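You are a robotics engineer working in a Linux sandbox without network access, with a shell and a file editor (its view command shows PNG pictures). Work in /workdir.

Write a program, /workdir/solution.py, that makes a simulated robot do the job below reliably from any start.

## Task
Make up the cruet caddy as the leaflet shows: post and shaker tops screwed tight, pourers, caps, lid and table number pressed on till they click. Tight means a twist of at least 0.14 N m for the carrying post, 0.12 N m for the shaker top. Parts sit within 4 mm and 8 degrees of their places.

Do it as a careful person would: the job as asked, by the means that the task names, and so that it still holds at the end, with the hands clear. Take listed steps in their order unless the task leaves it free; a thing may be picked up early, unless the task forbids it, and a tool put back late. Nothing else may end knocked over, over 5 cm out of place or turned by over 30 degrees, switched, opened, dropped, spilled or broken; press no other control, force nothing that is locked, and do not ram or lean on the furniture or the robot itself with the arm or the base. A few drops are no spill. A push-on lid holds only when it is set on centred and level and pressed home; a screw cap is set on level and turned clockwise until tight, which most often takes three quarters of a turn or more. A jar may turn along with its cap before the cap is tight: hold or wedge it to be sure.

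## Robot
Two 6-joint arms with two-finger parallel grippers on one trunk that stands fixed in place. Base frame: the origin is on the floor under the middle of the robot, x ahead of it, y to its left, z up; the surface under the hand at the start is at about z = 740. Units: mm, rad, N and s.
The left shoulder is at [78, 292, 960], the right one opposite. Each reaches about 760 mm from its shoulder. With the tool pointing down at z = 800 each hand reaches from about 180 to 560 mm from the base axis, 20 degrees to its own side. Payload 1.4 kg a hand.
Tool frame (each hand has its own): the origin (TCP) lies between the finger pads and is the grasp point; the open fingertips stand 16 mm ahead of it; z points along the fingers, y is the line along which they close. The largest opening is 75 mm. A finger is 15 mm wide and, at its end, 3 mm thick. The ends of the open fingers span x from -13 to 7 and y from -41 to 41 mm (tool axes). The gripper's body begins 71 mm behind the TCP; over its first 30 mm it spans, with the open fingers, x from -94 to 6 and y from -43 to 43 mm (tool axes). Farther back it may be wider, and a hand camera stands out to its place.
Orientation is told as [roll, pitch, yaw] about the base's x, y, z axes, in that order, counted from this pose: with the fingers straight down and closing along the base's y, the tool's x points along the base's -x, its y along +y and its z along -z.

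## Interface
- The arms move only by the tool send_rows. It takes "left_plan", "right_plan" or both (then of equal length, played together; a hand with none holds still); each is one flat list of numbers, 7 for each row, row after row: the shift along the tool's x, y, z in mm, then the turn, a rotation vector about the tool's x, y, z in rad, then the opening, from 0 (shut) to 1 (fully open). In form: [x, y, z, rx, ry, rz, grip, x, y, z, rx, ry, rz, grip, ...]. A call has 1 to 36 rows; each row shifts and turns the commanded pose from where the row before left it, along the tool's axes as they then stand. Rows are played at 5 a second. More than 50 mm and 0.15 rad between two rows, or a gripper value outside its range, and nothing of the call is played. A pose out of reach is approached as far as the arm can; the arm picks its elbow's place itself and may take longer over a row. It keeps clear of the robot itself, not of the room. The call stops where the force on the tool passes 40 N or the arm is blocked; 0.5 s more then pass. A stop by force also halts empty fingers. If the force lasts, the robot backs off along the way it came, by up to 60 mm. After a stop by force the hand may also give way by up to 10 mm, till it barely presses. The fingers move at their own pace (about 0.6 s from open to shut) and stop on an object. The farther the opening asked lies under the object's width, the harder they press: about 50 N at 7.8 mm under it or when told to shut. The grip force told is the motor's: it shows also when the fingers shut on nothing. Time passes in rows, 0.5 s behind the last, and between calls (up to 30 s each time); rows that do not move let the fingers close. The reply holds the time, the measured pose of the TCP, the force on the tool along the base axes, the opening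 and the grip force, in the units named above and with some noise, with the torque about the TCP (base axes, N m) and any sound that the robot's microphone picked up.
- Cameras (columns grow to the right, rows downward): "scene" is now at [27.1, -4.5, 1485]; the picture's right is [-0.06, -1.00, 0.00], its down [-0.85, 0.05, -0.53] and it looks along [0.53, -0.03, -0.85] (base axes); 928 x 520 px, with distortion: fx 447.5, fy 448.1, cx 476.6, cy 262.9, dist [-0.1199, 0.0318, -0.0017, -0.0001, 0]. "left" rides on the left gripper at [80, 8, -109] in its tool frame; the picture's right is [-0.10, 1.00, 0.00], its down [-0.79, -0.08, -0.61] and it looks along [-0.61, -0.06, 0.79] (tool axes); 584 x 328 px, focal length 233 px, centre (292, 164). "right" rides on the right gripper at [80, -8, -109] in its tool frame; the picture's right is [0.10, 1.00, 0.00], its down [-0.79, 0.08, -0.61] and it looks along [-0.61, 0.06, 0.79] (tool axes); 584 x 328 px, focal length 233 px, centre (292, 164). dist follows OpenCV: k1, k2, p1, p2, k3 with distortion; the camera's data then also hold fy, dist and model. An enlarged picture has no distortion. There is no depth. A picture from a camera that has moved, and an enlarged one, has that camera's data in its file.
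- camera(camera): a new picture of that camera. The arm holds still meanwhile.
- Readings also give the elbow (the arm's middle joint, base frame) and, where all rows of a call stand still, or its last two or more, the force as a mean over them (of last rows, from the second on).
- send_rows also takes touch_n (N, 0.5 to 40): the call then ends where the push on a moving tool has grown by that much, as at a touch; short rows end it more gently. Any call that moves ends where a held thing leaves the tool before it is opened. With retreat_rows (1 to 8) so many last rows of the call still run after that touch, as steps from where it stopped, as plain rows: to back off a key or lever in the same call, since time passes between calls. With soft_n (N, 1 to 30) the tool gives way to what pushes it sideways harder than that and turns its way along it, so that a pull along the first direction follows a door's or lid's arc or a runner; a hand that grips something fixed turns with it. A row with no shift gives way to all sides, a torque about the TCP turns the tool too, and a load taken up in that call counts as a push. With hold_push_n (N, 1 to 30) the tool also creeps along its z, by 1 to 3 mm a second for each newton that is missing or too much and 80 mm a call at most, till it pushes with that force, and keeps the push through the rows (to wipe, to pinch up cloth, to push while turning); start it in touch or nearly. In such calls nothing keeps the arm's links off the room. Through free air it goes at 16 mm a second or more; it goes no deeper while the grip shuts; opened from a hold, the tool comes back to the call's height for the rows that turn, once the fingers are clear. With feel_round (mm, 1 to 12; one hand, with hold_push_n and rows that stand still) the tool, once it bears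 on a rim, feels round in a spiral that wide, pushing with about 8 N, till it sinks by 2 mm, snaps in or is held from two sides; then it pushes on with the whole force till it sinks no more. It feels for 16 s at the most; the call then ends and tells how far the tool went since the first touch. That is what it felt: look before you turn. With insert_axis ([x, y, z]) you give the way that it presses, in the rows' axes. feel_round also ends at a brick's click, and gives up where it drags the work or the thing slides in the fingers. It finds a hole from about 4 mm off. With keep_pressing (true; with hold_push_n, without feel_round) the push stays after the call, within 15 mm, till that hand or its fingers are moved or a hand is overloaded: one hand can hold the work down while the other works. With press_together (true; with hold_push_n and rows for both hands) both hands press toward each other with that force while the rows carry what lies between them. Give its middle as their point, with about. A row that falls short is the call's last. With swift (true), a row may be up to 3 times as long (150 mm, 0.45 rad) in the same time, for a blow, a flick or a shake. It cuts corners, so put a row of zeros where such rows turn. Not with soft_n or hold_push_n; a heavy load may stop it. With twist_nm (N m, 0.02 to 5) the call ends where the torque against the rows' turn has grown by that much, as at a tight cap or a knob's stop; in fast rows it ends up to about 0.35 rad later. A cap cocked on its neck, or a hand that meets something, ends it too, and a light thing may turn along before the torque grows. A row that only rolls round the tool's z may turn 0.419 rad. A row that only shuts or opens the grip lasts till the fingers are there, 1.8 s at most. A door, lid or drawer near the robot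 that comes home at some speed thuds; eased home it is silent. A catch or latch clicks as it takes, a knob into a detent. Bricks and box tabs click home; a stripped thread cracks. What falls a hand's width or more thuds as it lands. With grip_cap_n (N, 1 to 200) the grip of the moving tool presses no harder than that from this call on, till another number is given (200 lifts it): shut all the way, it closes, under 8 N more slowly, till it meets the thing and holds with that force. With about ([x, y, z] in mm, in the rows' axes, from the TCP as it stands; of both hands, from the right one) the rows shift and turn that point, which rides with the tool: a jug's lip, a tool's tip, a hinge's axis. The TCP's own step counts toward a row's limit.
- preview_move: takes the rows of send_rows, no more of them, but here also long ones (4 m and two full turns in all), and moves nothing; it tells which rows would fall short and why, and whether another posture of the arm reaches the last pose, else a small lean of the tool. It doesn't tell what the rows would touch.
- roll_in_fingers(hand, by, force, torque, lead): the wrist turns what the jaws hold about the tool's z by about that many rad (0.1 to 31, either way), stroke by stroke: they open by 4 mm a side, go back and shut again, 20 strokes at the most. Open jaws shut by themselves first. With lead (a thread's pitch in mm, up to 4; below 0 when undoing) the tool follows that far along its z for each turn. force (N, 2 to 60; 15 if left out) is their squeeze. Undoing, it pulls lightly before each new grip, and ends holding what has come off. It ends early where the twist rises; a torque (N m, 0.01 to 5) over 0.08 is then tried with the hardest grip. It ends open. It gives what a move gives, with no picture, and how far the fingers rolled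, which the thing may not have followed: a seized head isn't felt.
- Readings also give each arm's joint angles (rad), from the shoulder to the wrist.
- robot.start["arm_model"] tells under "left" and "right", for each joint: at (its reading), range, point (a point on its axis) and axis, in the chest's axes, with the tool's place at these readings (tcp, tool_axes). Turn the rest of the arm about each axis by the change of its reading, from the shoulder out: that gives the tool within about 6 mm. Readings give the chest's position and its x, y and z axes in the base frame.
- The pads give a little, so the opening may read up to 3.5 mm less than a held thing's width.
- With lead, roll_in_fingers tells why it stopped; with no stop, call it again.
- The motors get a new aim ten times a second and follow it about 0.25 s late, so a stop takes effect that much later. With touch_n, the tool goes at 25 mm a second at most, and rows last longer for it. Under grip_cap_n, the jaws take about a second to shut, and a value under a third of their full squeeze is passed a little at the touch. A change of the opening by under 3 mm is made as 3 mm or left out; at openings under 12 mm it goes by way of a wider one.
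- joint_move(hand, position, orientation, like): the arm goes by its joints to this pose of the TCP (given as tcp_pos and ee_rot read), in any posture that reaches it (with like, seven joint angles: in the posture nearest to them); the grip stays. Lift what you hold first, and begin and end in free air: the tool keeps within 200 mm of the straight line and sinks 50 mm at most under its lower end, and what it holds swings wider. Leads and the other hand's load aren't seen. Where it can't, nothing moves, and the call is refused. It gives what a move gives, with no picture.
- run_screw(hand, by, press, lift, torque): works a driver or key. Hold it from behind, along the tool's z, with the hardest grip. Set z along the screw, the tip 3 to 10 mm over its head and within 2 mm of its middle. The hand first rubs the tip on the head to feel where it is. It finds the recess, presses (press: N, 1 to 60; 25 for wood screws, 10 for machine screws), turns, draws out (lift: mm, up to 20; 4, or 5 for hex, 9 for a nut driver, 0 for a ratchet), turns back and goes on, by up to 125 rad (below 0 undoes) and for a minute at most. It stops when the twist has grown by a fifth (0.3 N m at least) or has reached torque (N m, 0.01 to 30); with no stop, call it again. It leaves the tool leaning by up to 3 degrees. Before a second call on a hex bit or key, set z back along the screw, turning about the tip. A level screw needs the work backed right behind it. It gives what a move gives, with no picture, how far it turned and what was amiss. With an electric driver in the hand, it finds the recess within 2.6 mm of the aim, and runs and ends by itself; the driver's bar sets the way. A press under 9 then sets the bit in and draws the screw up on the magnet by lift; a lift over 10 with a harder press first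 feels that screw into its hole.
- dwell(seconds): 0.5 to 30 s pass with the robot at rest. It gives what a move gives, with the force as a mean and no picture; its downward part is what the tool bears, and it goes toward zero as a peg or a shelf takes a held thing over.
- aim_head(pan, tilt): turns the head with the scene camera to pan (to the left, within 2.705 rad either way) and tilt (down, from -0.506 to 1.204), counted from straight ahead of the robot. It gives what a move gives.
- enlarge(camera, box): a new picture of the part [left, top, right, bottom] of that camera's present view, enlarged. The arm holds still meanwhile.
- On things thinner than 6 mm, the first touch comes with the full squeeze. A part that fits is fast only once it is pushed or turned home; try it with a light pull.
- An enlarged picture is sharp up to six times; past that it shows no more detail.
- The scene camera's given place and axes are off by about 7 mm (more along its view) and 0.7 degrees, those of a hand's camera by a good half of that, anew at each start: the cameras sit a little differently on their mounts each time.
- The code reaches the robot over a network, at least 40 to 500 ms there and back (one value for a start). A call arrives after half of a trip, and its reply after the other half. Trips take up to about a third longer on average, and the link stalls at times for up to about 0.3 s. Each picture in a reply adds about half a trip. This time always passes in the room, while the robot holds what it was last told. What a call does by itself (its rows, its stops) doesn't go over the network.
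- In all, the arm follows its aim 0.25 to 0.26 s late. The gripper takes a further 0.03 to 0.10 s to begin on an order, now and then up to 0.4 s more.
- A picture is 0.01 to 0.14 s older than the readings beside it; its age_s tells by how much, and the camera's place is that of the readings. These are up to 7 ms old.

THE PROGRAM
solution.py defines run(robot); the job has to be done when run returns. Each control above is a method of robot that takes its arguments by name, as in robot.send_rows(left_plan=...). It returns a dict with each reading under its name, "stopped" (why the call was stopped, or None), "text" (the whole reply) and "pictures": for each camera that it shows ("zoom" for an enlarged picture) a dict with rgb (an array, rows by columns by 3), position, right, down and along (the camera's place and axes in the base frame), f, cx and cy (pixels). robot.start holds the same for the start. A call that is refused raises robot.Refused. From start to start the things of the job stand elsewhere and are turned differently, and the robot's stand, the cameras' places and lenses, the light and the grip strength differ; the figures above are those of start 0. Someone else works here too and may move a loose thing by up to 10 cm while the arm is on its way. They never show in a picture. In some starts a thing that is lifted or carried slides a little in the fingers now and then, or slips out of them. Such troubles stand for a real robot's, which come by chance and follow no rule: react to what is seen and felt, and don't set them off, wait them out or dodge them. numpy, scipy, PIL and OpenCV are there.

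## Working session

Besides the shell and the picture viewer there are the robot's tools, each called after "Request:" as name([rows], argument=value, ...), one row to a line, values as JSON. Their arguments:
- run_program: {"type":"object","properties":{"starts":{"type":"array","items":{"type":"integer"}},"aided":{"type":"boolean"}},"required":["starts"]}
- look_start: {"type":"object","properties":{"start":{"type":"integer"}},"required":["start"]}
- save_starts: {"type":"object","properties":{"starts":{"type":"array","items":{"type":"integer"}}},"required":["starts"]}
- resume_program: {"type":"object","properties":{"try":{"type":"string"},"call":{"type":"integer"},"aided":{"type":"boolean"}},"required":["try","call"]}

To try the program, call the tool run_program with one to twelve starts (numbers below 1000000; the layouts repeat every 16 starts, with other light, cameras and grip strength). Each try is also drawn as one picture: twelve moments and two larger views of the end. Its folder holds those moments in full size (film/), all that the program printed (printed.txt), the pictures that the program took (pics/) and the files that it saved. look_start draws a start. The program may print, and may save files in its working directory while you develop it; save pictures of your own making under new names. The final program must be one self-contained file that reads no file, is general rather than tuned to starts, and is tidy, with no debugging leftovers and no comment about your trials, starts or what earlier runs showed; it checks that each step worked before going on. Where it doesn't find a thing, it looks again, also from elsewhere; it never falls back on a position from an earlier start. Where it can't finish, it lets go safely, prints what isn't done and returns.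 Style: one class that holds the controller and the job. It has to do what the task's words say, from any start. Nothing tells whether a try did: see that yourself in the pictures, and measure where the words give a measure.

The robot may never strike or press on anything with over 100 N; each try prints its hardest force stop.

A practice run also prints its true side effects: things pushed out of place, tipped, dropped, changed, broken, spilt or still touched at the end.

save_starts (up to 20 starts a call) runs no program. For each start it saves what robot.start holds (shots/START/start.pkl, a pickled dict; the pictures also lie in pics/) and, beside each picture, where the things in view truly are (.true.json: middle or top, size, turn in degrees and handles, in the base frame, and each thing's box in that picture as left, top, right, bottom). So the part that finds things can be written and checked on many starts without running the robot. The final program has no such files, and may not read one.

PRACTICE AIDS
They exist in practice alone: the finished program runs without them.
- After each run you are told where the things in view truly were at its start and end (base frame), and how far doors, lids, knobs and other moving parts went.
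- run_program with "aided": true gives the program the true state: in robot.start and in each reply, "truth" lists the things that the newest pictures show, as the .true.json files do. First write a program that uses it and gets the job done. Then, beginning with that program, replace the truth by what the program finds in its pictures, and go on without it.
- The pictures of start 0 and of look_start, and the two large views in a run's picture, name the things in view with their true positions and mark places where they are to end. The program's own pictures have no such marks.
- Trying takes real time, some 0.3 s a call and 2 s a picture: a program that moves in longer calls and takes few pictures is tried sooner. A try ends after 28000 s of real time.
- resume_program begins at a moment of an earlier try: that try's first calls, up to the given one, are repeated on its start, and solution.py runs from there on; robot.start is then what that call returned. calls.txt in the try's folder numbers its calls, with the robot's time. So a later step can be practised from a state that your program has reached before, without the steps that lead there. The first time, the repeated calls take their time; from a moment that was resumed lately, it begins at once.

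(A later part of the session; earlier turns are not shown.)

Request:
run_program(starts=[100,101,102,103,104,105,106], aided=false)

```text
start 100: the program ran to its end; ended at 2529 s after 1619 calls; force stops 0; side effects: none; picture: runs/063_start100/film.png
truly, at the start (base frame, mm): cruet caddy block middle [521.0, 165.0, 761.0], turned -88.0 degrees; ceramic oil cruet middle [531.0, 464.0, 796.0], turned -157.0 degrees; ceramic vinegar cruet middle [636.0, 521.0, 796.0], turned 48.0 degrees; pepper shaker middle [351.0, 536.0, 771.0], turned 109.0 degrees; toothpick pot middle [442.0, 343.0, 774.0], turned -78.0 degrees; napkin pack middle [356.0, 243.0, 782.0], turned 73.0 degrees; tapas menu middle [658.0, 34.0, 806.0], turned -78.0 degrees; carrying post middle [497.0, -239.0, 818.0], turned -67.0 degrees; table number middle [369.0, -195.0, 752.0], turned -137.0 degrees; steel pourer middle [574.0, -15.0, 751.0], turned -177.0 degrees; pourer cap middle [411.0, -17.0, 747.0], turned -48.0 degrees; steel pourer middle [589.0, -195.0, 751.0], turned -16.0 degrees; pourer cap middle [317.0, 88.0, 747.0], turned -174.0 degrees; shaker top middle [688.0, 252.0, 749.0], turned -123.0 degrees; shaker top middle [519.0, 338.0, 749.0], turned 28.0 degrees; toothpick pot lid middle [357.0, 373.0, 755.0], turned -165.0 degrees
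truly, at the end (base frame, mm): cruet caddy block middle [508.0, 157.0, 761.0], turned -93.0 degrees; ceramic oil cruet middle [521.0, 232.0, 808.0], turned 142.0 degrees; ceramic vinegar cruet middle [512.0, 83.0, 808.0], turned 84.0 degrees; salt shaker middle [458.0, 236.0, 783.0], turned -27.0 degrees; pepper shaker middle [449.0, 84.0, 783.0], turned -38.0 degrees; toothpick pot middle [455.0, 160.0, 786.0], turned 112.0 degrees; napkin pack middle [572.0, 212.0, 794.0], turned 87.0 degrees; tapas menu middle [570.0, 95.0, 814.0], turned -93.0 degrees; carrying post middle [516.0, 157.0, 844.0], turned -23.0 degrees; table number middle [516.0, 157.0, 919.0], turned -88.0 degrees; steel pourer middle [521.0, 232.0, 878.0], turned 98.0 degrees; pourer cap middle [521.0, 232.0, 901.0], turned -157.0 degrees; steel pourer middle [512.0, 83.0, 878.0], turned -148.0 degrees; pourer cap middle [512.0, 83.0, 901.0], turned -145.0 degrees; shaker top middle [449.0, 84.0, 811.0], turned -167.0 degrees; shaker top middle [458.0, 236.0, 811.0], turned -166.0 degrees
The caddy is made up.

start 101: the program ran to its end; ended at 2109 s after 1651 calls; force stops 0; side effects: none; picture: runs/063_start101/film.png
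truly, at the start (base frame, mm): cruet caddy block middle [465.0, 60.0, 761.0], turned -90.0 degrees; ceramic oil cruet middle [498.0, 230.0, 796.0], turned -148.0 degrees; ceramic vinegar cruet middle [218.0, 354.0, 796.0], turned -101.0 degrees; salt shaker middle [310.0, 464.0, 771.0], turned -78.0 degrees; pepper shaker middle [418.0, 253.0, 771.0], turned -111.0 degrees; toothpick pot middle [631.0, 351.0, 774.0], turned -176.0 degrees; napkin pack middle [529.0, -119.0, 782.0], turned -85.0 degrees; tapas menu middle [644.0, -68.0, 806.0], turned -93.0 degrees; carrying post middle [482.0, -321.0, 818.0], turned -85.0 degrees; table number middle [319.0, -421.0, 752.0], turned -101.0 degrees; steel pourer middle [293.0, -124.0, 751.0], turned -139.0 degrees; pourer cap middle [635.0, 41.0, 747.0], turned 70.0 degrees; steel pourer middle [454.0, -106.0, 751.0], turned 53.0 degrees; pourer cap middle [288.0, 127.0, 747.0], turned 91.0 degrees; shaker top middle [643.0, 192.0, 749.0], turned -70.0 degrees; shaker top middle [545.0, 498.0, 749.0], turned -97.0 degrees
truly, at the end (base frame, mm): cruet caddy block middle [466.0, 60.0, 761.0], turned -90.0 degrees; ceramic oil cruet middle [475.0, 136.0, 808.0], turned -172.0 degrees; ceramic vinegar cruet middle [476.0, -15.0, 808.0], turned 125.0 degrees; salt shaker middle [413.0, 136.0, 783.0], turned 55.0 degrees; pepper shaker middle [411.0, -15.0, 783.0], turned 59.0 degrees; toothpick pot middle [413.0, 59.0, 786.0], turned 162.0 degrees; napkin pack middle [527.0, 117.0, 794.0], turned 90.0 degrees; tapas menu middle [527.0, 2.0, 814.0], turned -90.0 degrees; carrying post middle [474.0, 60.0, 844.0], turned -50.0 degrees; table number middle [474.0, 60.0, 919.0], turned 16.0 degrees; steel pourer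 middle [476.0, -15.0, 878.0], turned -168.0 degrees; pourer cap middle [475.0, 136.0, 901.0], turned -168.0 degrees; steel pourer middle [475.0, 136.0, 878.0], turned -135.0 degrees; pourer cap middle [476.0, -15.0, 901.0], turned -154.0 degrees; shaker top middle [411.0, -15.0, 811.0], turned -116.0 degrees; shaker top middle [413.0, 136.0, 811.0], turned 9.0 degrees
salt: the salt is not where it was
The caddy is made up.

start 102: the program ran to its end; ended at 2664 s after 1691 calls; force stops 0; side effects: none; picture: runs/063_start102/film.png
truly, at the start (base frame, mm): cruet caddy block middle [471.0, 55.0, 761.0], turned -95.0 degrees; ceramic oil cruet middle [537.0, 281.0, 796.0], turned 42.0 degrees; ceramic vinegar cruet middle [435.0, 466.0, 796.0], turned -70.0 degrees; salt shaker middle [314.0, 261.0, 771.0], turned 142.0 degrees; pepper shaker middle [614.0, 384.0, 771.0], turned 83.0 degrees; toothpick pot middle [605.0, 135.0, 774.0], turned 21.0 degrees; napkin pack middle [341.0, -347.0, 782.0], turned -171.0 degrees; tapas menu middle [655.0, -107.0, 806.0], turned -104.0 degrees; carrying post middle [566.0, -353.0, 818.0], turned -88.0 degrees; table number middle [479.0, -162.0, 752.0], turned -10.0 degrees; steel pourer middle [760.0, -226.0, 751.0], turned 147.0 degrees; pourer cap middle [389.0, -439.0, 747.0], turned 161.0 degrees; steel pourer middle [572.0, -155.0, 751.0], turned 88.0 degrees; pourer cap middle [491.0, -440.0, 747.0], turned 117.0 degrees; shaker top middle [672.0, 74.0, 749.0], turned -112.0 degrees; shaker top middle [413.0, 288.0, 749.0], turned -89.0 degrees
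truly, at the end (base frame, mm): cruet caddy block middle [468.0, 52.0, 761.0], turned -95.0 degrees; ceramic oil cruet middle [482.0, 126.0, 808.0], turned 3.0 degrees; ceramic vinegar cruet middle [470.0, -22.0, 808.0], turned -172.0 degrees; salt shaker middle [421.0, 132.0, 783.0], turned 24.0 degrees; pepper shaker middle [407.0, -18.0, 783.0], turned 42.0 degrees; toothpick pot middle [415.0, 56.0, 786.0], turned 81.0 degrees; napkin pack middle [532.0, 106.0, 794.0], turned -95.0 degrees; tapas menu middle [524.0, -9.0, 814.0], turned -95.0 degrees; carrying post middle [476.0, 52.0, 844.0], turned -46.0 degrees; table number middle [476.0, 52.0, 919.0], turned 17.0 degrees; steel pourer middle [470.0, -22.0, 878.0], turned 102.0 degrees; pourer cap middle [470.0, -22.0, 901.0], turned 144.0 degrees; steel pourer middle [482.0, 126.0, 878.0], turned -170.0 degrees; pourer cap middle [482.0, 126.0, 901.0], turned -155.0 degrees; shaker top middle [407.0, -18.0, 811.0], turned -117.0 degrees; shaker top middle [421.0, 132.0, 811.0], turned 53.0 degrees
The caddy is made up.

start 103: the program ran to its end; ended at 2049 s after 1604 calls; force stops 0; side effects: none; picture: runs/063_start103/film.png
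truly, at the start (base frame, mm): cruet caddy block middle [465.0, -190.0, 761.0], turned -90.0 degrees; ceramic oil cruet middle [340.0, -141.0, 796.0], turned -4.0 degrees; ceramic vinegar cruet middle [598.0, 36.0, 796.0], turned 100.0 degrees; salt shaker middle [529.0, 188.0, 771.0], turned 113.0 degrees; pepper shaker middle [494.0, 72.0, 771.0], turned -25.0 degrees; toothpick pot middle [600.0, -146.0, 774.0], turned -113.0 degrees; napkin pack middle [315.0, -398.0, 782.0], turned 60.0 degrees; tapas menu middle [583.0, -395.0, 806.0], turned -78.0 degrees; carrying post middle [457.0, -527.0, 818.0], turned -86.0 degrees; table number middle [299.0, -593.0, 752.0], turned 36.0 degrees; steel pourer middle [277.0, -496.0, 751.0], turned 50.0 degrees; pourer cap middle [507.0, -584.0, 747.0], turned -51.0 degrees; steel pourer middle [464.0, -662.0, 751.0], turned -13.0 degrees; pourer cap middle [611.0, -214.0, 747.0], turned -100.0 degrees; shaker top middle [264.0, -117.0, 749.0], turned -23.0 degrees; shaker top middle [679.0, 50.0, 749.0], turned -13.0 degrees
truly, at the end (base frame, mm): cruet caddy block middle [465.0, -190.0, 761.0], turned -90.0 degrees; ceramic oil cruet middle [473.0, -114.0, 808.0], turned 45.0 degrees; ceramic vinegar cruet middle [473.0, -264.0, 808.0], turned 108.0 degrees; salt shaker middle [412.0, -114.0, 783.0], turned 85.0 degrees; pepper shaker middle [412.0, -265.0, 783.0], turned -48.0 degrees; toothpick pot middle [412.0, -190.0, 786.0], turned -171.0 degrees; napkin pack middle [527.0, -134.0, 794.0], turned 90.0 degrees; tapas menu middle [521.0, -246.0, 814.0], turned 90.0 degrees; carrying post middle [473.0, -190.0, 844.0], turned -39.0 degrees; table number middle [473.0, -190.0, 919.0], turned 108.0 degrees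; steel pourer middle [473.0, -114.0, 878.0], turned -161.0 degrees; pourer cap middle [473.0, -114.0, 901.0], turned 153.0 degrees; steel pourer middle [473.0, -264.0, 878.0], turned 151.0 degrees; pourer cap middle [473.0, -264.0, 901.0], turned -122.0 degrees; shaker top middle [412.0, -114.0, 811.0], turned -6.0 degrees; shaker top middle [767.0, 30.0, 749.0], turned -5.0 degrees
top 2: no hand can bring the top 2 to its place
top 2: no hand can bring the top 2 to its place
top 2: no hand can bring the top 2 to its place
top 2: no hand can bring the top 2 to its place
top 2: no hand can bring the top 2 to its place
top 2: no hand can bring the top 2 to its place
top 2: no hand can bring the top 2 to its place
top 2: no hand can bring the top 2 to its place
top 2: no hand can bring the top 2 to its place
top 2: no hand can bring the top 2 to its place
top 2: no hand can bring the top 2 to its place
top 2: no hand can bring the top 2 to its place
top 2: no hand can bring the top 2 to its place
top 2: no hand can bring the top 2 to its place
top 2: no hand can bring the top 2 to its place
top 2: no hand can bring the top 2 to its place
top 2: no hand can bring the top 2 to its place
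top 2: no hand can bring the top 2 to its place
top 2: no hand can bring the top 2 to its place
top 2: no hand can bring the top 2 to its place
Not done: top 2, lid

start 104: the program ran to its end; ended at 2340 s after 1633 calls; force stops 0; side effects: none; picture: runs/063_start104/film.png
truly, at the start (base frame, mm): cruet caddy block middle [528.0, 59.0, 761.0], turned -82.0 degrees; ceramic oil cruet middle [682.0, 136.0, 796.0], turned -145.0 degrees; ceramic vinegar cruet middle [555.0, 490.0, 796.0], turned 79.0 degrees; salt shaker middle [447.0, 471.0, 771.0], turned -145.0 degrees; pepper shaker middle [329.0, 265.0, 771.0], turned 127.0 degrees; toothpick pot middle [688.0, 317.0, 774.0], turned -129.0 degrees; napkin pack middle [504.0, -321.0, 782.0], turned -57.0 degrees; tapas menu middle [591.0, -145.0, 806.0], turned -87.0 degrees; carrying post middle [634.0, -359.0, 818.0], turned -77.0 degrees; table number middle [356.0, -173.0, 752.0], turned -32.0 degrees; steel pourer middle [386.0, -66.0, 751.0], turned 11.0 degrees; pourer cap middle [697.0, 6.0, 747.0], turned -180.0 degrees; steel pourer middle [339.0, -249.0, 751.0], turned 76.0 degrees; pourer cap middle [691.0, -126.0, 747.0], turned -21.0 degrees; shaker top middle [365.0, 22.0, 749.0], turned -143.0 degrees; shaker top middle [643.0, 236.0, 749.0], turned 19.0 degrees
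truly, at the end (base frame, mm): cruet caddy block middle [487.0, 87.0, 761.0], turned -71.0 degrees; ceramic oil cruet middle [470.0, 160.0, 808.0], turned -124.0 degrees; ceramic vinegar cruet middle [520.0, 20.0, 808.0], turned 86.0 degrees; salt shaker middle [412.0, 142.0, 783.0], turned 23.0 degrees; pepper shaker middle [460.0, 0.0, 783.0], turned -37.0 degrees; toothpick pot middle [437.0, 70.0, 786.0], turned -170.0 degrees; napkin pack middle [525.0, 162.0, 794.0], turned -70.0 degrees; tapas menu middle [568.0, 55.0, 814.0], turned -71.0 degrees; carrying post middle [495.0, 90.0, 844.0], turned -31.0 degrees; table number middle [495.0, 90.0, 919.0], turned -9.0 degrees; steel pourer middle [470.0, 160.0, 878.0], turned -151.0 degrees; pourer cap middle [520.0, 20.0, 902.0], turned 85.0 degrees; steel pourer middle [520.0, 20.0, 878.0], turned -132.0 degrees; pourer cap middle [470.0, 160.0, 902.0], turned -112.0 degrees; shaker top middle [412.0, 142.0, 811.0], turned 134.0 degrees; shaker top middle [460.0, 0.0, 811.0], turned -14.0 degrees
cap 1: the cap 1 slipped out of the fingers
The caddy is made up.

start 105: the program ran to its end; ended at 2700 s after 1961 calls; force stops 0; side effects: none; picture: runs/063_start105/film.png
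truly, at the start (base frame, mm): cruet caddy block middle [520.0, 241.0, 761.0], turned -174.0 degrees; ceramic oil cruet middle [516.0, 632.0, 796.0], turned 146.0 degrees; ceramic vinegar cruet middle [534.0, 441.0, 796.0], turned 150.0 degrees; salt shaker middle [211.0, 326.0, 771.0], turned -15.0 degrees; pepper shaker middle [328.0, 306.0, 771.0], turned -172.0 degrees; toothpick pot middle [319.0, 594.0, 774.0], turned -146.0 degrees; napkin pack middle [327.0, 218.0, 782.0], turned 173.0 degrees; tapas menu middle [575.0, 6.0, 806.0], turned -89.0 degrees; carrying post middle [458.0, -182.0, 818.0], turned -94.0 degrees; table number middle [264.0, -94.0, 752.0], turned 148.0 degrees; steel pourer middle [614.0, -265.0, 751.0], turned -130.0 degrees; pourer cap middle [338.0, -30.0, 747.0], turned -153.0 degrees; steel pourer middle [545.0, 111.0, 751.0], turned 162.0 degrees; pourer cap middle [460.0, 95.0, 747.0], turned -47.0 degrees; shaker top middle [398.0, 81.0, 749.0], turned 11.0 degrees; shaker top middle [444.0, 482.0, 749.0], turned 39.0 degrees
truly, at the end (base frame, mm): cruet caddy block middle [520.0, 241.0, 761.0], turned -174.0 degrees; ceramic oil cruet middle [596.0, 239.0, 808.0], turned 94.0 degrees; ceramic vinegar cruet middle [446.0, 225.0, 808.0], turned -23.0 degrees; salt shaker middle [591.0, 301.0, 783.0], turned 97.0 degrees; pepper shaker middle [441.0, 286.0, 783.0], turned -57.0 degrees; toothpick pot middle [516.0, 293.0, 786.0], turned -115.0 degrees; napkin pack middle [582.0, 185.0, 794.0], turned -174.0 degrees; tapas menu middle [470.0, 174.0, 814.0], turned -174.0 degrees; carrying post middle [521.0, 233.0, 844.0], turned -44.0 degrees; table number middle [521.0, 233.0, 919.0], turned -133.0 degrees; steel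 pourer middle [446.0, 225.0, 878.0], turned -123.0 degrees; pourer cap middle [446.0, 225.0, 901.0], turned -160.0 degrees; steel pourer middle [596.0, 239.0, 878.0], turned 105.0 degrees; pourer cap middle [596.0, 239.0, 901.0], turned 151.0 degrees; shaker top middle [441.0, 286.0, 811.0], turned -4.0 degrees; shaker top middle [591.0, 301.0, 811.0], turned 48.0 degrees
salt: the salt is not to be found
salt: the salt is not to be found
The caddy is made up.

start 106: the program ran to its end; ended at 2894 s after 2501 calls; force stops 14, the hardest at 40 N; side effects: none; picture: runs/063_start106/film.png
truly, at the start (base frame, mm): cruet caddy block middle [556.0, 156.0, 761.0], turned -86.0 degrees; ceramic oil cruet middle [343.0, 206.0, 796.0], turned 112.0 degrees; ceramic vinegar cruet middle [501.0, 407.0, 796.0], turned 120.0 degrees; salt shaker middle [386.0, 386.0, 771.0], turned -127.0 degrees; pepper shaker middle [459.0, 607.0, 771.0], turned 117.0 degrees; toothpick pot middle [505.0, 509.0, 774.0], turned -149.0 degrees; napkin pack middle [431.0, -140.0, 782.0], turned 40.0 degrees; tapas menu middle [594.0, -45.0, 806.0], turned -81.0 degrees; carrying post middle [567.0, -256.0, 818.0], turned -87.0 degrees; table number middle [292.0, -214.0, 752.0], turned 79.0 degrees; steel pourer middle [477.0, -63.0, 751.0], turned -178.0 degrees; pourer cap middle [714.0, -316.0, 747.0], turned 24.0 degrees; steel pourer middle [670.0, -96.0, 751.0], turned -174.0 degrees; pourer cap middle [412.0, 108.0, 747.0], turned -27.0 degrees; shaker top middle [365.0, 483.0, 749.0], turned -166.0 degrees; shaker top middle [620.0, 352.0, 749.0], turned 90.0 degrees
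truly, at the end (base frame, mm): cruet caddy block middle [528.0, 138.0, 761.0], turned -97.0 degrees; ceramic oil cruet middle [546.0, 210.0, 808.0], turned 149.0 degrees; ceramic vinegar cruet middle [527.0, 62.0, 808.0], turned -131.0 degrees; salt shaker middle [485.0, 220.0, 783.0], turned -72.0 degrees; pepper shaker middle [465.0, 71.0, 783.0], turned -166.0 degrees; toothpick pot middle [475.0, 143.0, 786.0], turned 168.0 degrees; napkin pack middle [597.0, 186.0, 794.0], turned -97.0 degrees; tapas menu middle [581.0, 72.0, 814.0], turned -98.0 degrees; carrying post middle [536.0, 137.0, 844.0], turned -47.0 degrees; table number middle [536.0, 137.0, 919.0], turned 119.0 degrees; steel pourer middle [546.0, 210.0, 878.0], turned 102.0 degrees; pourer cap middle [527.0, 62.0, 901.0], turned -118.0 degrees; steel pourer middle [527.0, 62.0, 878.0], turned 142.0 degrees; pourer cap middle [546.0, 210.0, 902.0], turned -174.0 degrees; shaker top middle [485.0, 220.0, 811.0], turned -51.0 degrees; shaker top middle [465.0, 71.0, 811.0], turned 54.0 degrees
napkins: no hand can bring the napkins to its place
napkins: no hand can bring the napkins to its place
napkins: no hand can bring the napkins to its place
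napkins: no hand can bring the napkins to its place
napkins: no hand can bring the napkins to its place
napkins: no hand can bring the napkins to its place
napkins: no hand can bring the napkins to its place
napkins: no hand can bring the napkins to its place
napkins: no hand can bring the napkins to its place
napkins: no hand can bring the napkins to its place
pourer 2: the pourer 2 does not go in
pourer 2: the pourer 2 does not go in
The caddy is made up.
```

View /workdir/runs/063_start106/film.png

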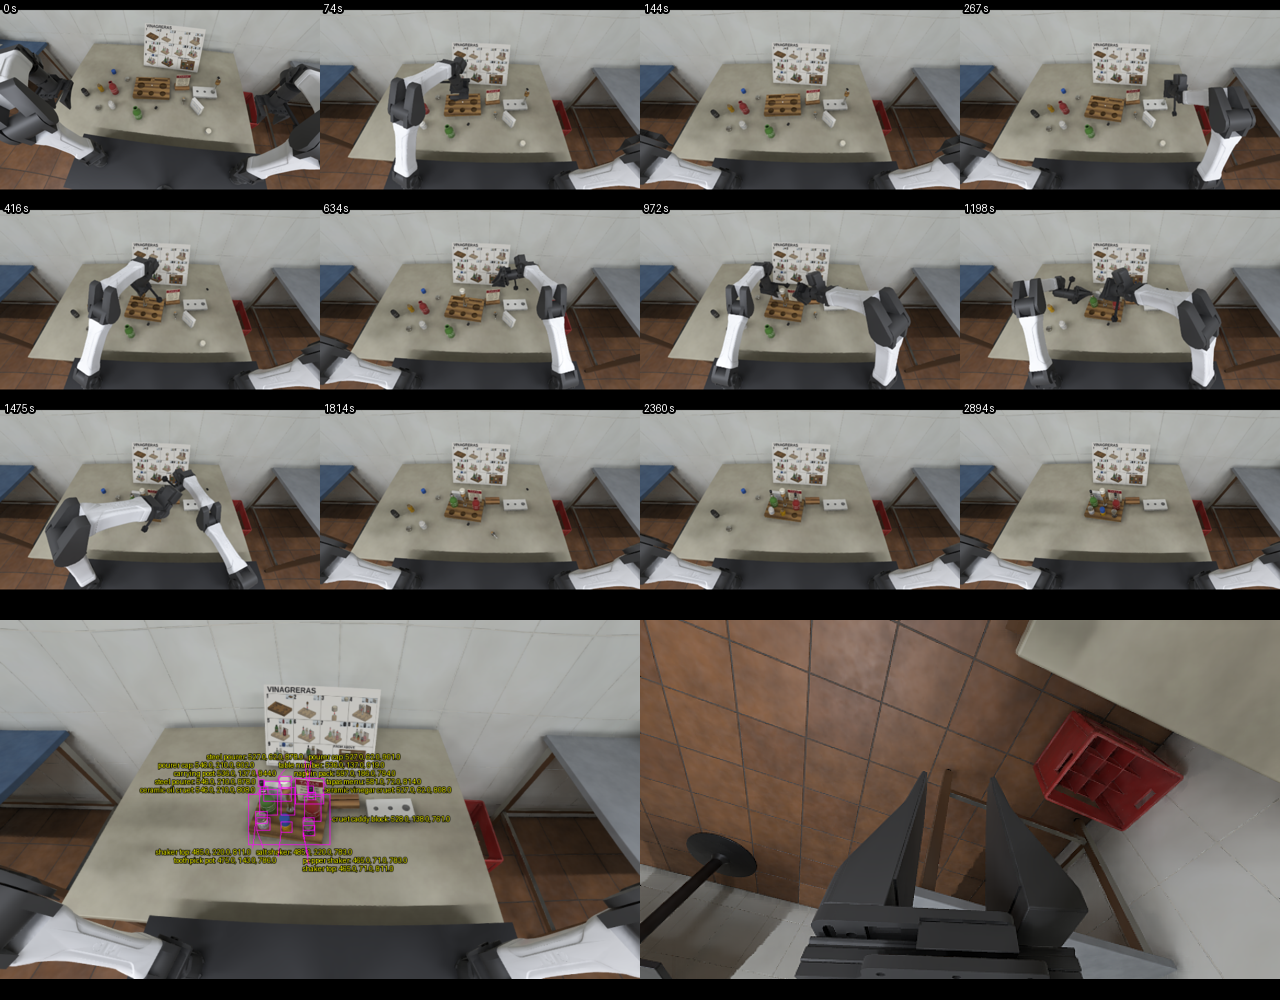

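```bash
cd /workdir; ls runs/063_start106 runs/063_start106/film; ls runs/063_start106/pics | wc -l; du -sh runs/063*; head -5 runs/063_start106/calls.txt | cut -c1-300; grep -n -i "stop" runs/063_start106/calls.txt | grep -v "amount asked" | cut -c1-220 | head -60
```

```text
runs/063_start106:
calls.txt
film
film.png
pics
printed.txt
solution.py

runs/063_start106/film:
00_0s.png
01_74s.png
02_144s.png
03_267s.png
04_416s.png
05_634s.png
06_972s.png
07_1198s.png
08_1475s.png
09_1814s.png
10_2360s.png
11_2894s.png
1602
202M	runs/063_start100
200M	runs/063_start101
234M	runs/063_start102
286M	runs/063_start103
239M	runs/063_start104
261M	runs/063_start105
294M	runs/063_start106
1 3.2 s send_rows
2 6.4 s send_rows
3 7.5 s aim_head
4 7.6 s camera
5 7.7 s enlarge
```

View /workdir/runs/063_start103/film.png

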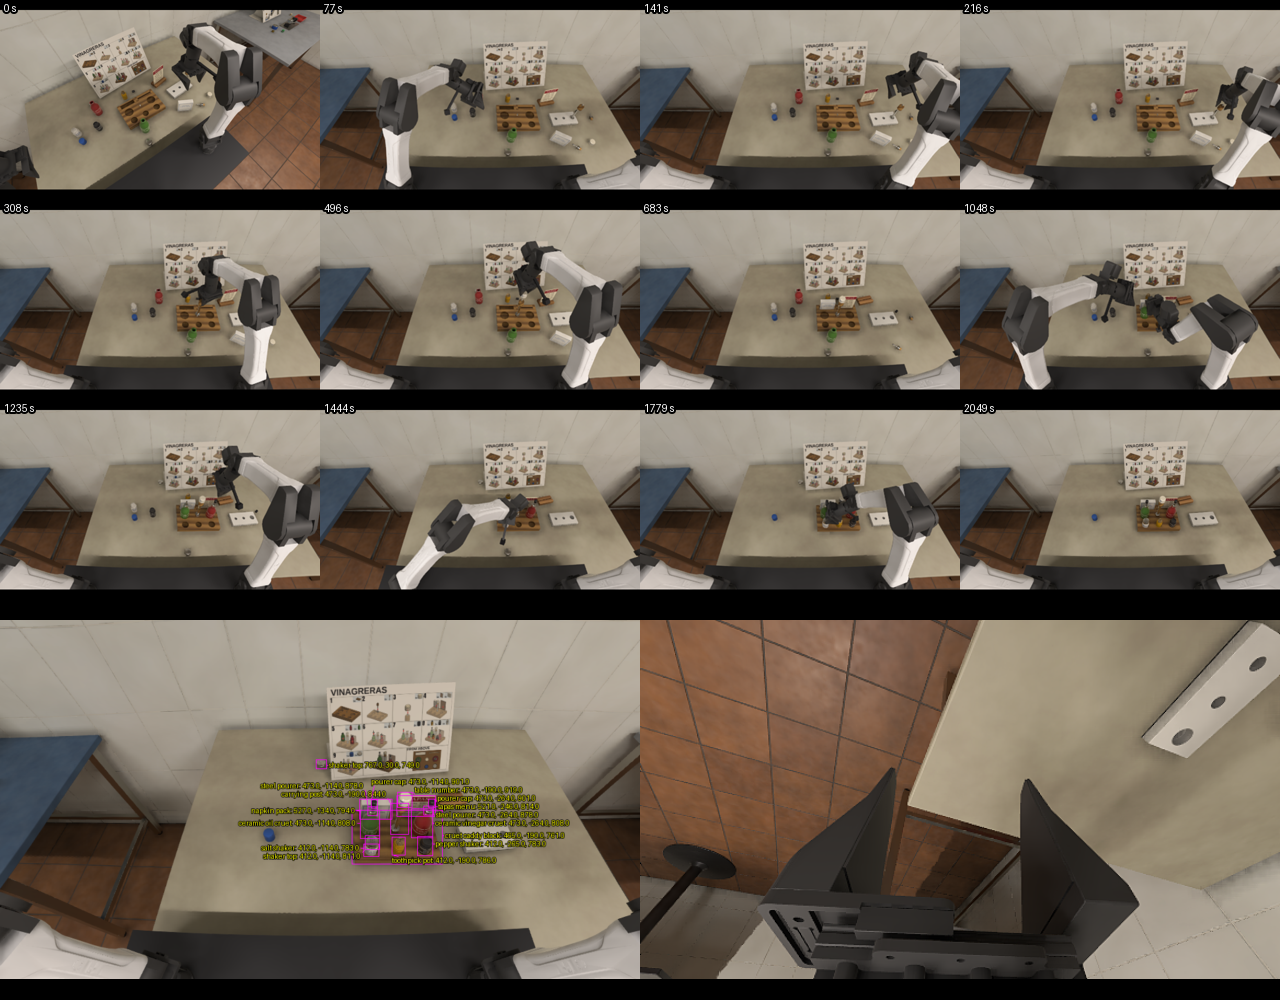

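```bash
cd /workdir && cat src/h_plan.py; ls runs/063_start103/pics | tail -3; tail -2 runs/063_start103/calls.txt
```

```text
    # ---- Planning. A scene maps names to things, as they stand now or will stand later. ---------

    def foresee(self, names, scene):
        """The scene once the named parts are in their places."""
        scene = dict(scene)
        for name in names:
            if name in scene and self.seats[name].base in scene and not self.is_seated(name):
                scene[name] = changed(scene[name], pose=self.goals(name, scene)[0][0])
        return scene

    def at_turn_of(self, name, scene):
        """The scene when a part is the last of its step that is left."""
        steps = STEPS[:[name in step for step in STEPS].index(True) + 1]
        return self.foresee([other for step in steps for other in step if other != name], scene)

    def is_seated(self, name):
        return name in self.things and self.things[name].base == self.seats[name].base

    def seat_pose(self, name, scene):
        return scene[self.seats[name].base].pose @ shift(self.seats[name].place)

    def goals(self, name, scene):
        """The poses in which a part may be set in its place, and their costs."""
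        seat = self.seat_pose(name, scene)
        if is_turned(scene[name]):
            return seat @ SPINS, np.zeros(len(SPINS))
        leans = np.repeat([0, 5, -5], 2) * DEG
        return seat @ np.tile(SPINS[::18], (3, 1, 1)) @ turn(X, leans), 3.0 * (leans != 0)

    def pose_costs(self, hand, tools, openings, obstacles, lift=25.0, push=0.0):
        """How awkward each tool pose is, with the way up and back from it and a push down; infinite if it can't be had."""
        flat, openings = tools.reshape(-1, 4, 4), np.broadcast_to(openings, tools.shape[:-2]).ravel()
        costs, gaps = np.zeros(len(flat)), np.full(len(flat), np.inf)
        for up in {0.0, lift}:
            live = np.flatnonzero(costs < np.inf)
            readings = self.reading_for(hand, shift(up * Z) @ flat[live], 1)
            costs[live] = np.where(leeway(SIDES[hand], readings) < 0.01, np.inf,
                                   np.maximum(costs[live], awkwardness(SIDES[hand], readings)))
        for up, back in {(0.0, 0.0), (lift, 0.0), (lift, 1.6 * lift)}:
            for live in np.array_split(np.flatnonzero((costs < np.inf) & (gaps > 1.5)), len(flat) // 1000 + 1):
                if len(live):
                    gap = clearance(SIDES[hand], shift(up * Z) @ flat[live] @ shift(-back * Z), openings[live], obstacles)
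                    gaps[live] = np.minimum(gaps[live], gap)
        costs += np.where(gaps < 1.5, np.inf, 10 * np.maximum(1 - gaps / 14, 0) ** 2)
        if push:
            readings = self.reading_for(hand, flat, 1)
            aims = bent(SIDES[hand], readings, leads_for_push(SIDES[hand], readings, PINCH, -push * Z))
            costs += 80 * np.maximum(0.02 - leeway(SIDES[hand], within_reach(SIDES[hand], aims)), 0)
        for failed in self.shunned:
            costs += 5 * np.exp(-(way_length(flat, failed) / 70) ** 2)
        return costs.reshape(tools.shape[:-2])

    def grasp_costs(self, hand, thing, poses, grasps, play, scene):
        """Costs of grasps of a thing in the given poses, with the fingers open by so much play."""
        obstacles = [other for other in scene.values() if other.name != thing.name]
        return self.pose_costs(hand, poses @ grasps, girth(thing.shape, grasps) + play, obstacles)

    def holds(self, thing, scene):
        """The ways to get hold of a thing, for each hand that can: grasps, picking poses and costs."""
        if thing.hand:
            return {thing.hand: (inverse(thing.in_hand)[None], [None], np.zeros(1))}
        grasps, costs, picks, extras = grasp_choices(thing)
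        holds = {}
        for hand in SIDES:
            totals = self.grasp_costs(hand, thing, thing.pose, picks, 18, scene) + extras + costs[:, None]
            usable = [i for i in np.argsort(totals.min(1)) if totals[i].min() < np.inf]
            if usable:
                holds[hand] = grasps[usable], picks[usable, totals[usable].argmin(1)], totals[usable].min(1)
        return holds

    def pick_cost(self, thing, scene):
        return min((costs[0] for _, _, costs in self.holds(thing, scene).values()), default=np.inf)

    def last_grasps(self, hand, thing, rest, scene):
        """The best few grasps, with their costs, that take a part from a resting pose to its place."""
        goals, goal_costs = self.goals(thing.name, scene)
        grasps, costs = grasp_choices(changed(thing, pose=rest))[:2]
        costs = costs + (self.grasp_costs(hand, thing, goals, grasps[:, None], 10, scene) + goal_costs).min(1)
        return [(grasps[i], costs[i]) for i in np.argsort(costs)[:8] if costs[i] < np.inf]

    def cheapest(self, thing, holds, goals, goal_costs, scene, batch=60):
        """The cheapest move that sets a thing down in one of the goal poses, by the first batch of grasps that can."""
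        best = Record(cost=np.inf)
        goals, goal_costs = goals[goal_costs < np.inf], goal_costs[goal_costs < np.inf]
        for first in range(0, 60, batch):
            for hand, (grasps, picks, costs) in holds.items():
                if len(goals) and first < len(costs) and costs[first] < best.cost:
                    totals = self.grasp_costs(hand, thing, goals, grasps[first:first + batch, None], 10, scene)
                    totals += costs[first:first + batch, None] + goal_costs
                    row, goal = np.unravel_index(totals.argmin(), totals.shape)
                    if totals[row, goal] < best.cost:
                        best = Record(cost=totals[row, goal], hand=hand, pick=picks[first + row], goal=goals[goal], to="place")
            if best.cost < np.inf:
                break
        return best

    def free_spots(self, thing, scene):
        """Roomy places on the table, between the things at its two ends; the handiest first."""
        low, high = np.clip(self.span, -460, 460)
        spots = np.array([(x, y, TABLE) for x in range(250, 600, 15) for y in np.arange(low, high, 15)], float)
        room = gap_to([other for other in scene.values() if other.name != thing.name], spots[:, None] + 10 * Z, 0.0, 110.0)
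        chosen = []
        for i in np.argsort(-room + 0.15 * np.abs(spots[:, 1]) + 0.1 * np.abs(spots[:, 0] - 350)):
            if room[i] > np.ptp(thing.shape.rim[:, 0]) / 2 + 22 and len(chosen) < 18 and all(
                    np.linalg.norm(spots[i] - other) > 60 for other in chosen):
                chosen.append(spots[i])
        return np.array(chosen).reshape(-1, 3)

    def best_stopover(self, thing, holds, scene):
        """The cheapest move to a spot on the table from which a part can go to its place."""
        best, spots = Record(cost=np.inf), self.free_spots(thing, scene)
        ways = RESTS.get(thing.kind, (STANDING,))
        if is_turned(thing) and way_of(thing.rest) != STANDING:
            ways = {*ways, LYING}
        for way in ways if len(spots) and holds else ():
            rest = resting(thing.kind, way)
            stops = shift(spots - TABLE * Z)[:, None] @ SPINS[::2] @ rest
            onward = np.full(stops.shape[:2], 60.0 if way_of(thing.rest) == INVERTED else 200.0)
            for hand in SIDES:
                for grasp, cost in self.last_grasps(hand, thing, rest, scene):
                    onward = np.minimum(onward, cost + self.grasp_costs(hand, thing, stops, grasp, 18, scene))
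            if way == LYING:
                closing = next(iter(holds.values()))[0][0, :3, 1]
                stops = stops[:, :, None] @ turn(Z, np.pi / 2 - heading(closing)) @ SPINS[::18]
                onward = np.repeat(onward, 2, 1) + 2
            elif is_turned(thing):
                onward[:] = onward.min(1, keepdims=True)
            move = self.cheapest(thing, holds, stops.reshape(-1, 4, 4), onward.ravel() + 4, scene, 10)
            best = changed(move, to="table") if move.cost < best.cost else best
        return best

    def best_handover(self, thing, holds, scene):
        """The cheapest move to a spot in the air where the other hand takes a flat part over."""
        spots = np.array(list(product((330, 420), (-120, 0, 120), (830, 900))))
        meetings, options = (shift(spots)[:, None] @ SPINS[::2]).reshape(-1, 4, 4), []
        for hand, (grasps, picks, costs) in holds.items():
            giving = self.grasp_costs(hand, thing, meetings, grasps[:20, None], 18, scene) + costs[:20, None]
            for onward, cost in self.last_grasps(OTHER[hand], thing, np.eye(4), scene):
                apart = gaps_between(hand_balls(grasps[:20], 30), HAND_BALLS[:, 3], hand_balls(onward[None], 30)[0],
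                                     HAND_BALLS[:, 3])
                totals = giving + cost + 6 + self.grasp_costs(OTHER[hand], thing, meetings, onward, 18, scene)
                options += [Record(cost=row.min() + 3 * max(2 - gap / 20, 0), hand=hand, pick=pick, grasp=grasp,
                                   goal=meetings[row.argmin()], onward=onward, to="hand")
                            for row, gap, pick, grasp in zip(totals, apart, picks, grasps) if gap > 22]
        for move in sorted(options, key=lambda option: option.cost):
            centres, radii = arm_balls(SIDES[move.hand], (move.goal @ move.grasp)[None], 30)
            others = arm_balls(-SIDES[move.hand], (move.goal @ move.onward)[None], 30)[0][0]
            load = shape_balls(thing.shape)
            if gaps_between(centres, radii, others, radii)[0] > 22 and gap_to(
                    [other for other in scene.values() if other.name != thing.name],
                    carry(move.goal, load[:, :3])[None], load[:, 3])[0] > 35:
                return move
        return Record(cost=np.inf)

    def best_move(self, name, scene):
        """The next move of a part: to its place, or by way of the table or the other hand if that is much easier."""
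        thing = scene[name]
        holds = self.holds(thing, scene)
        moves = [self.cheapest(thing, holds, *self.goals(name, scene), scene)]
        if moves[0].cost > 6:
            moves.append((self.best_handover if thing.kind == "menu" else self.best_stopover)(thing, holds, scene))
        return min(moves, key=lambda move: move.cost)

    def is_free_to_slide(self, thing, slide):
        balls, others = shape_balls(thing.shape), [other for other in self.things.values() if other is not thing]
        gaps = gap_to(others, carry(thing.pose, balls[:, :3]) + np.linspace(0, 1, 12)[:, None, None] * slide, balls[:, 3])
        return gaps.min() > min(gaps[0] - 1.5, 3)

    def stroke_starts(self, hand, thing, spots, way):
        """The handiest poses with the fingertips at the spots that meet a part squarely along a way, their runs and costs."""
        tools, costs = (np.concatenate(parts) for parts in zip(*[shoving_tools(SIDES[hand], spot) for spot in spots]))
        costs = costs + self.pose_costs(hand, tools, 0.0, self.things.values(), 15.0)
        tools, costs = tools[np.argsort(costs)[:300]], np.sort(costs)[:300]
        runs, squareness = first_touch(tools, thing, way)
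        costs += np.where(squareness > 0.75, 10 * (1 - squareness) + runs / 15, np.inf)
        best = np.argsort(costs)[:30]
        return tools[best], runs[best], costs[best]

    def best_stroke(self, hand, thing, tools, strokes, costs, slide, dip):
        """The cheapest of the strokes that the fingertips make from these poses, after a dip, to slide a part."""
        others = [other for other in self.things.values() if other is not thing]
        along = shift(np.array([0.3, 0.7, 1])[:, None, None] * strokes - dip * Z) @ tools
        costs = costs + 0.5 * self.pose_costs(hand, along, 0.0, others, 0.0).max(0)
        i = costs.argmin()
        return Record(cost=costs[i], hand=hand, pick=inverse(thing.pose) @ tools[i], stroke=strokes[i], slide=slide,
                      dip=dip, to="shove")

    def pushes(self, thing):
        """Pushes over the table, from behind a part, to where it is easier to pick up."""
        centres, radius = thickest(thing)
        for way in (turn(Z, heading(thing.pose[:3, 2])) @ SPINS[::3])[:, :3, 0]:
            slides = [length * way for length in (35, 65, 100) if self.is_free_to_slide(thing, (length + 15) * way)]
            afters = [self.pick_cost(changed(thing, pose=shift(slide) @ thing.pose), self.things) for slide in slides]
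            back = centres.mean(0) - np.max((centres.mean(0) - centres) @ way) * way
            spots = [[*(back - (radius + gap) * way)[:2], TABLE + 2.5] for gap in (7, 15, 30)]
            for hand in SIDES if min(afters, default=np.inf) < np.inf else ():
                tools, runs, costs = self.stroke_starts(hand, thing, np.array(spots), way)
                costs += 4 - 4 * unit((arm_base(SIDES[hand]) - back) * [1, 1, 0]) @ way
                for slide, after in zip(slides, afters):
                    yield self.best_stroke(hand, thing, tools, slide + np.outer(runs, way),
                                           costs + after + 2 + slide @ way / 20, slide, 0.0)

    def draws(self, thing):
        """Strokes over the top of a far, low part; it follows, by half as much if it rolls."""
        centres, radius = thickest(thing)
        middle, top = centres.mean(0), centres[:, 2].max() + radius
        for hand, sway, beyond in product(SIDES, (0, -0.4, 0.4), (8, 13, 19, 26, 35)):
            inward = (arm_base(SIDES[hand]) - middle) * [1, 1, 0]
            slide = beyond * carry(turn(Z, sway), unit(inward))
            if top < TABLE + 52 and 590 < np.linalg.norm(inward) < 790 and self.is_free_to_slide(thing, 2 * slide):
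                tools, runs, costs = self.stroke_starts(hand, thing, [np.r_[(middle - slide)[:2], top + 8]], -Z)
                after = min(self.pick_cost(changed(thing, pose=shift(slide) @ thing.pose), self.things), 50 - beyond)
                yield self.best_stroke(hand, thing, shift(np.outer(5 - runs, Z)) @ tools, np.tile(2 * slide, (len(runs), 1)),
                                       costs + after + abs(sway), 1.3 * slide, 5.0)

    def best_shove(self, thing):
        return min([Record(cost=np.inf), *self.pushes(thing), *self.draws(thing)], key=lambda move: move.cost)

    def next_move(self, name):
        """The best move of a part toward its place; one that is hard to pick up may be shoved first."""
        thing = self.things[name]
        picking = self.pick_cost(thing, self.things)
        shove = self.best_shove(thing) if picking > 14 and not thing.base else Record(cost=np.inf)
        return shove if shove.cost < picking else self.best_move(name, self.things)

    def early_move(self, name):
        """The move, if any, that gets a part out of a corner in which the filled caddy would shut it in."""
        thing, later = self.things[name], self.at_turn_of(name, self.things)
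        if thing.base or self.seats[name].base not in later:
            return None
        picking, worth = self.pick_cost(thing, self.things), self.pick_cost(thing, later) - 9
        if not thing.hand and worth < min(picking, 200):
            return None
        both = {**later, **{other.name + " now": other for other in self.things.values()}}
        shove = self.best_shove(thing) if picking > 14 else Record(cost=np.inf)
        move = shove if shove.cost < picking else self.best_stopover(thing, self.holds(thing, self.things), both)
        return move if move.cost < 200 or thing.hand else None

    def trouble(self, name, scene):
        """What it will cost to bring a part to its place, in its turn or by setting it aside early."""
        cost = self.best_move(name, self.at_turn_of(name, scene)).cost
        return min(cost, 70, self.pick_cost(scene[name], scene) + 15 if is_turned(scene[name]) else np.inf)

    def best_drag(self, block):
        """The slide of the empty block, if any, that makes the hardest parts much easier to bring."""
        others = [other for other in self.things.values() if other is not block]
        names = [name for name, seat in self.seats.items() if name in self.things and seat.base in self.things]
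        hard = {name: cost for name in names for cost in [self.trouble(name, self.things)] if cost > 15}
        balls, best, least = shape_balls(block.shape), None, sum(hard.values()) - 8
        corners = box_corners(*block.shape.boxes[0])
        centres, radii = carry(block.pose, np.concatenate([balls[:, :3], corners])), np.r_[balls[:, 3], np.zeros(8)]
        for slide in sunflower(70, 25, 100) if hard else ():
            gaps = gap_to(others, centres + np.outer(np.linspace(0, 1, 8), slide)[:, None], radii)
            if gaps.min() > min(gaps[0] - 1, 8):
                scene = {**self.things, "block": changed(block, pose=shift(slide) @ block.pose)}
                cost = sum(self.trouble(name, scene) for name in hard) + np.linalg.norm(slide) / 30 + 4 - gaps[-1] / 10
                best, least = (slide, cost) if cost < least else (best, least)
        return best

    def best_contact(self, thing, poses, grasps, costs, openings, push=0.0):
        """The hand, the index and the spin of the grasp of a standing thing that is handiest in all these poses."""
        obstacles = [other for other in self.things.values() if other.name != thing.name]
        tools = poses[:, None, None] @ SPINS @ grasps[:, None]
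        totals = np.array([self.pose_costs(hand, tools, openings[:, None], obstacles, 12.0, push).max(0) for hand in SIDES])
        if totals.min() == np.inf:
            raise Setback(f"no hand gets at the {thing.name}")
        hand, index, spin = np.unravel_index((totals + costs[:, None]).argmin(), totals.shape)
        return list(SIDES)[hand], index, SPINS[spin]

    def best_arc(self, thing):
        """The hand and grasp that turn a standing part farthest in one stroke; the stroke's ends and its way in."""
        obstacles = [other for other in self.things.values() if other.name != thing.name]
        grasps, own_costs = standing_grasps(thing.kind)
        tools = (levelled(thing.pose) @ turn(Z, np.arange(72) * 5 * DEG))[None] @ grasps[:, None]
        best, opening = Record(worth=0.0), girth(thing.shape, grasps[0]) + 10
        for hand in SIDES:
            costs = np.tile(self.pose_costs(hand, tools, opening, obstacles, 0.0, 16.0), 2)
            entries = np.tile(self.pose_costs(hand, tools, opening, obstacles), 2)
            for index, limit in product(range(len(grasps)), (1.5, 3.0, 5.0, 9.0)):
                for first, after in np.flatnonzero(np.diff(np.r_[0, costs[index] < limit, 0])).reshape(-1, 2):
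                    steps = np.arange(max(first, after - 41), after)
                    row, entry = costs[index, steps], entries[index, steps] + 0.02 * (after - steps)
                    worth = (len(row) - 3) / (4 + own_costs[index] + row.mean() + 0.5 * row.max() + 0.3 * entry.min())
                    if worth > best.worth:
                        start, end, way_in = steps[[-1, 0, entry.argmin()]] * 5 * DEG
                        best = Record(worth=worth, hand=hand, grasp=grasps[index], opening=opening, start=start, end=end,
                                      way_in=way_in)
        if not best.worth:
            raise Setback(f"no hand has room to turn the {thing.name}")
        return best

    def arrange(self, names):
        """Gives twin parts the handier of their places, and puts first what gains most by coming first."""
        def costs(before):
            return {name: min(self.best_move(name, self.foresee(set(before) - {name}, self.things)).cost, 100) for name in names}

        def swap():
            self.seats[names[0]], self.seats[names[1]] = self.seats[names[1]], self.seats[names[0]]

        if len(names) < 2 or not all(name in self.things and self.seats[name].base in self.things for name in names):
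            return names
        last = costs(names)
        if KINDS[names[0]] == KINDS[names[1]] and not any(map(self.is_seated, names)):
            swap()
            swapped = costs(names)
            if sum(swapped.values()) < sum(last.values()):
                last = swapped
            else:
                swap()
        first = costs(())
        return sorted(names, key=lambda name: first[name] - last[name])

994_zoom.png
997_zoom.json
997_zoom.png
1603 2049.1 s enlarge
1604 2049.3 s enlarge
```

```bash
cd /workdir && ls runs/063_start103/film; ./py -c "
import cv2,glob,numpy as np
ims=[]
for f in sorted(glob.glob('runs/063_start103/film/*.png'))[1:]:
    im=cv2.imread(f); h,w=im.shape[:2]; c=im[int(h*.25):int(h*.6),int(w*.38):int(w*.62)]; c=cv2.resize(c,(320,262)); cv2.putText(c,f.split('/')[-1],(3,14),0,.5,(0,255,255)); ims.append(c)
ims.append(ims[0]*0)
cv2.imwrite('tmp/a.png',np.vstack([np.hstack(ims[i:i+4]) for i in (0,4,8)])); print(im.shape)"
```

```text
00_0s.png
01_77s.png
02_141s.png
03_216s.png
04_308s.png
05_496s.png
06_683s.png
07_1048s.png
08_1235s.png
09_1444s.png
10_1779s.png
11_2049s.png
(400, 640, 3)
```

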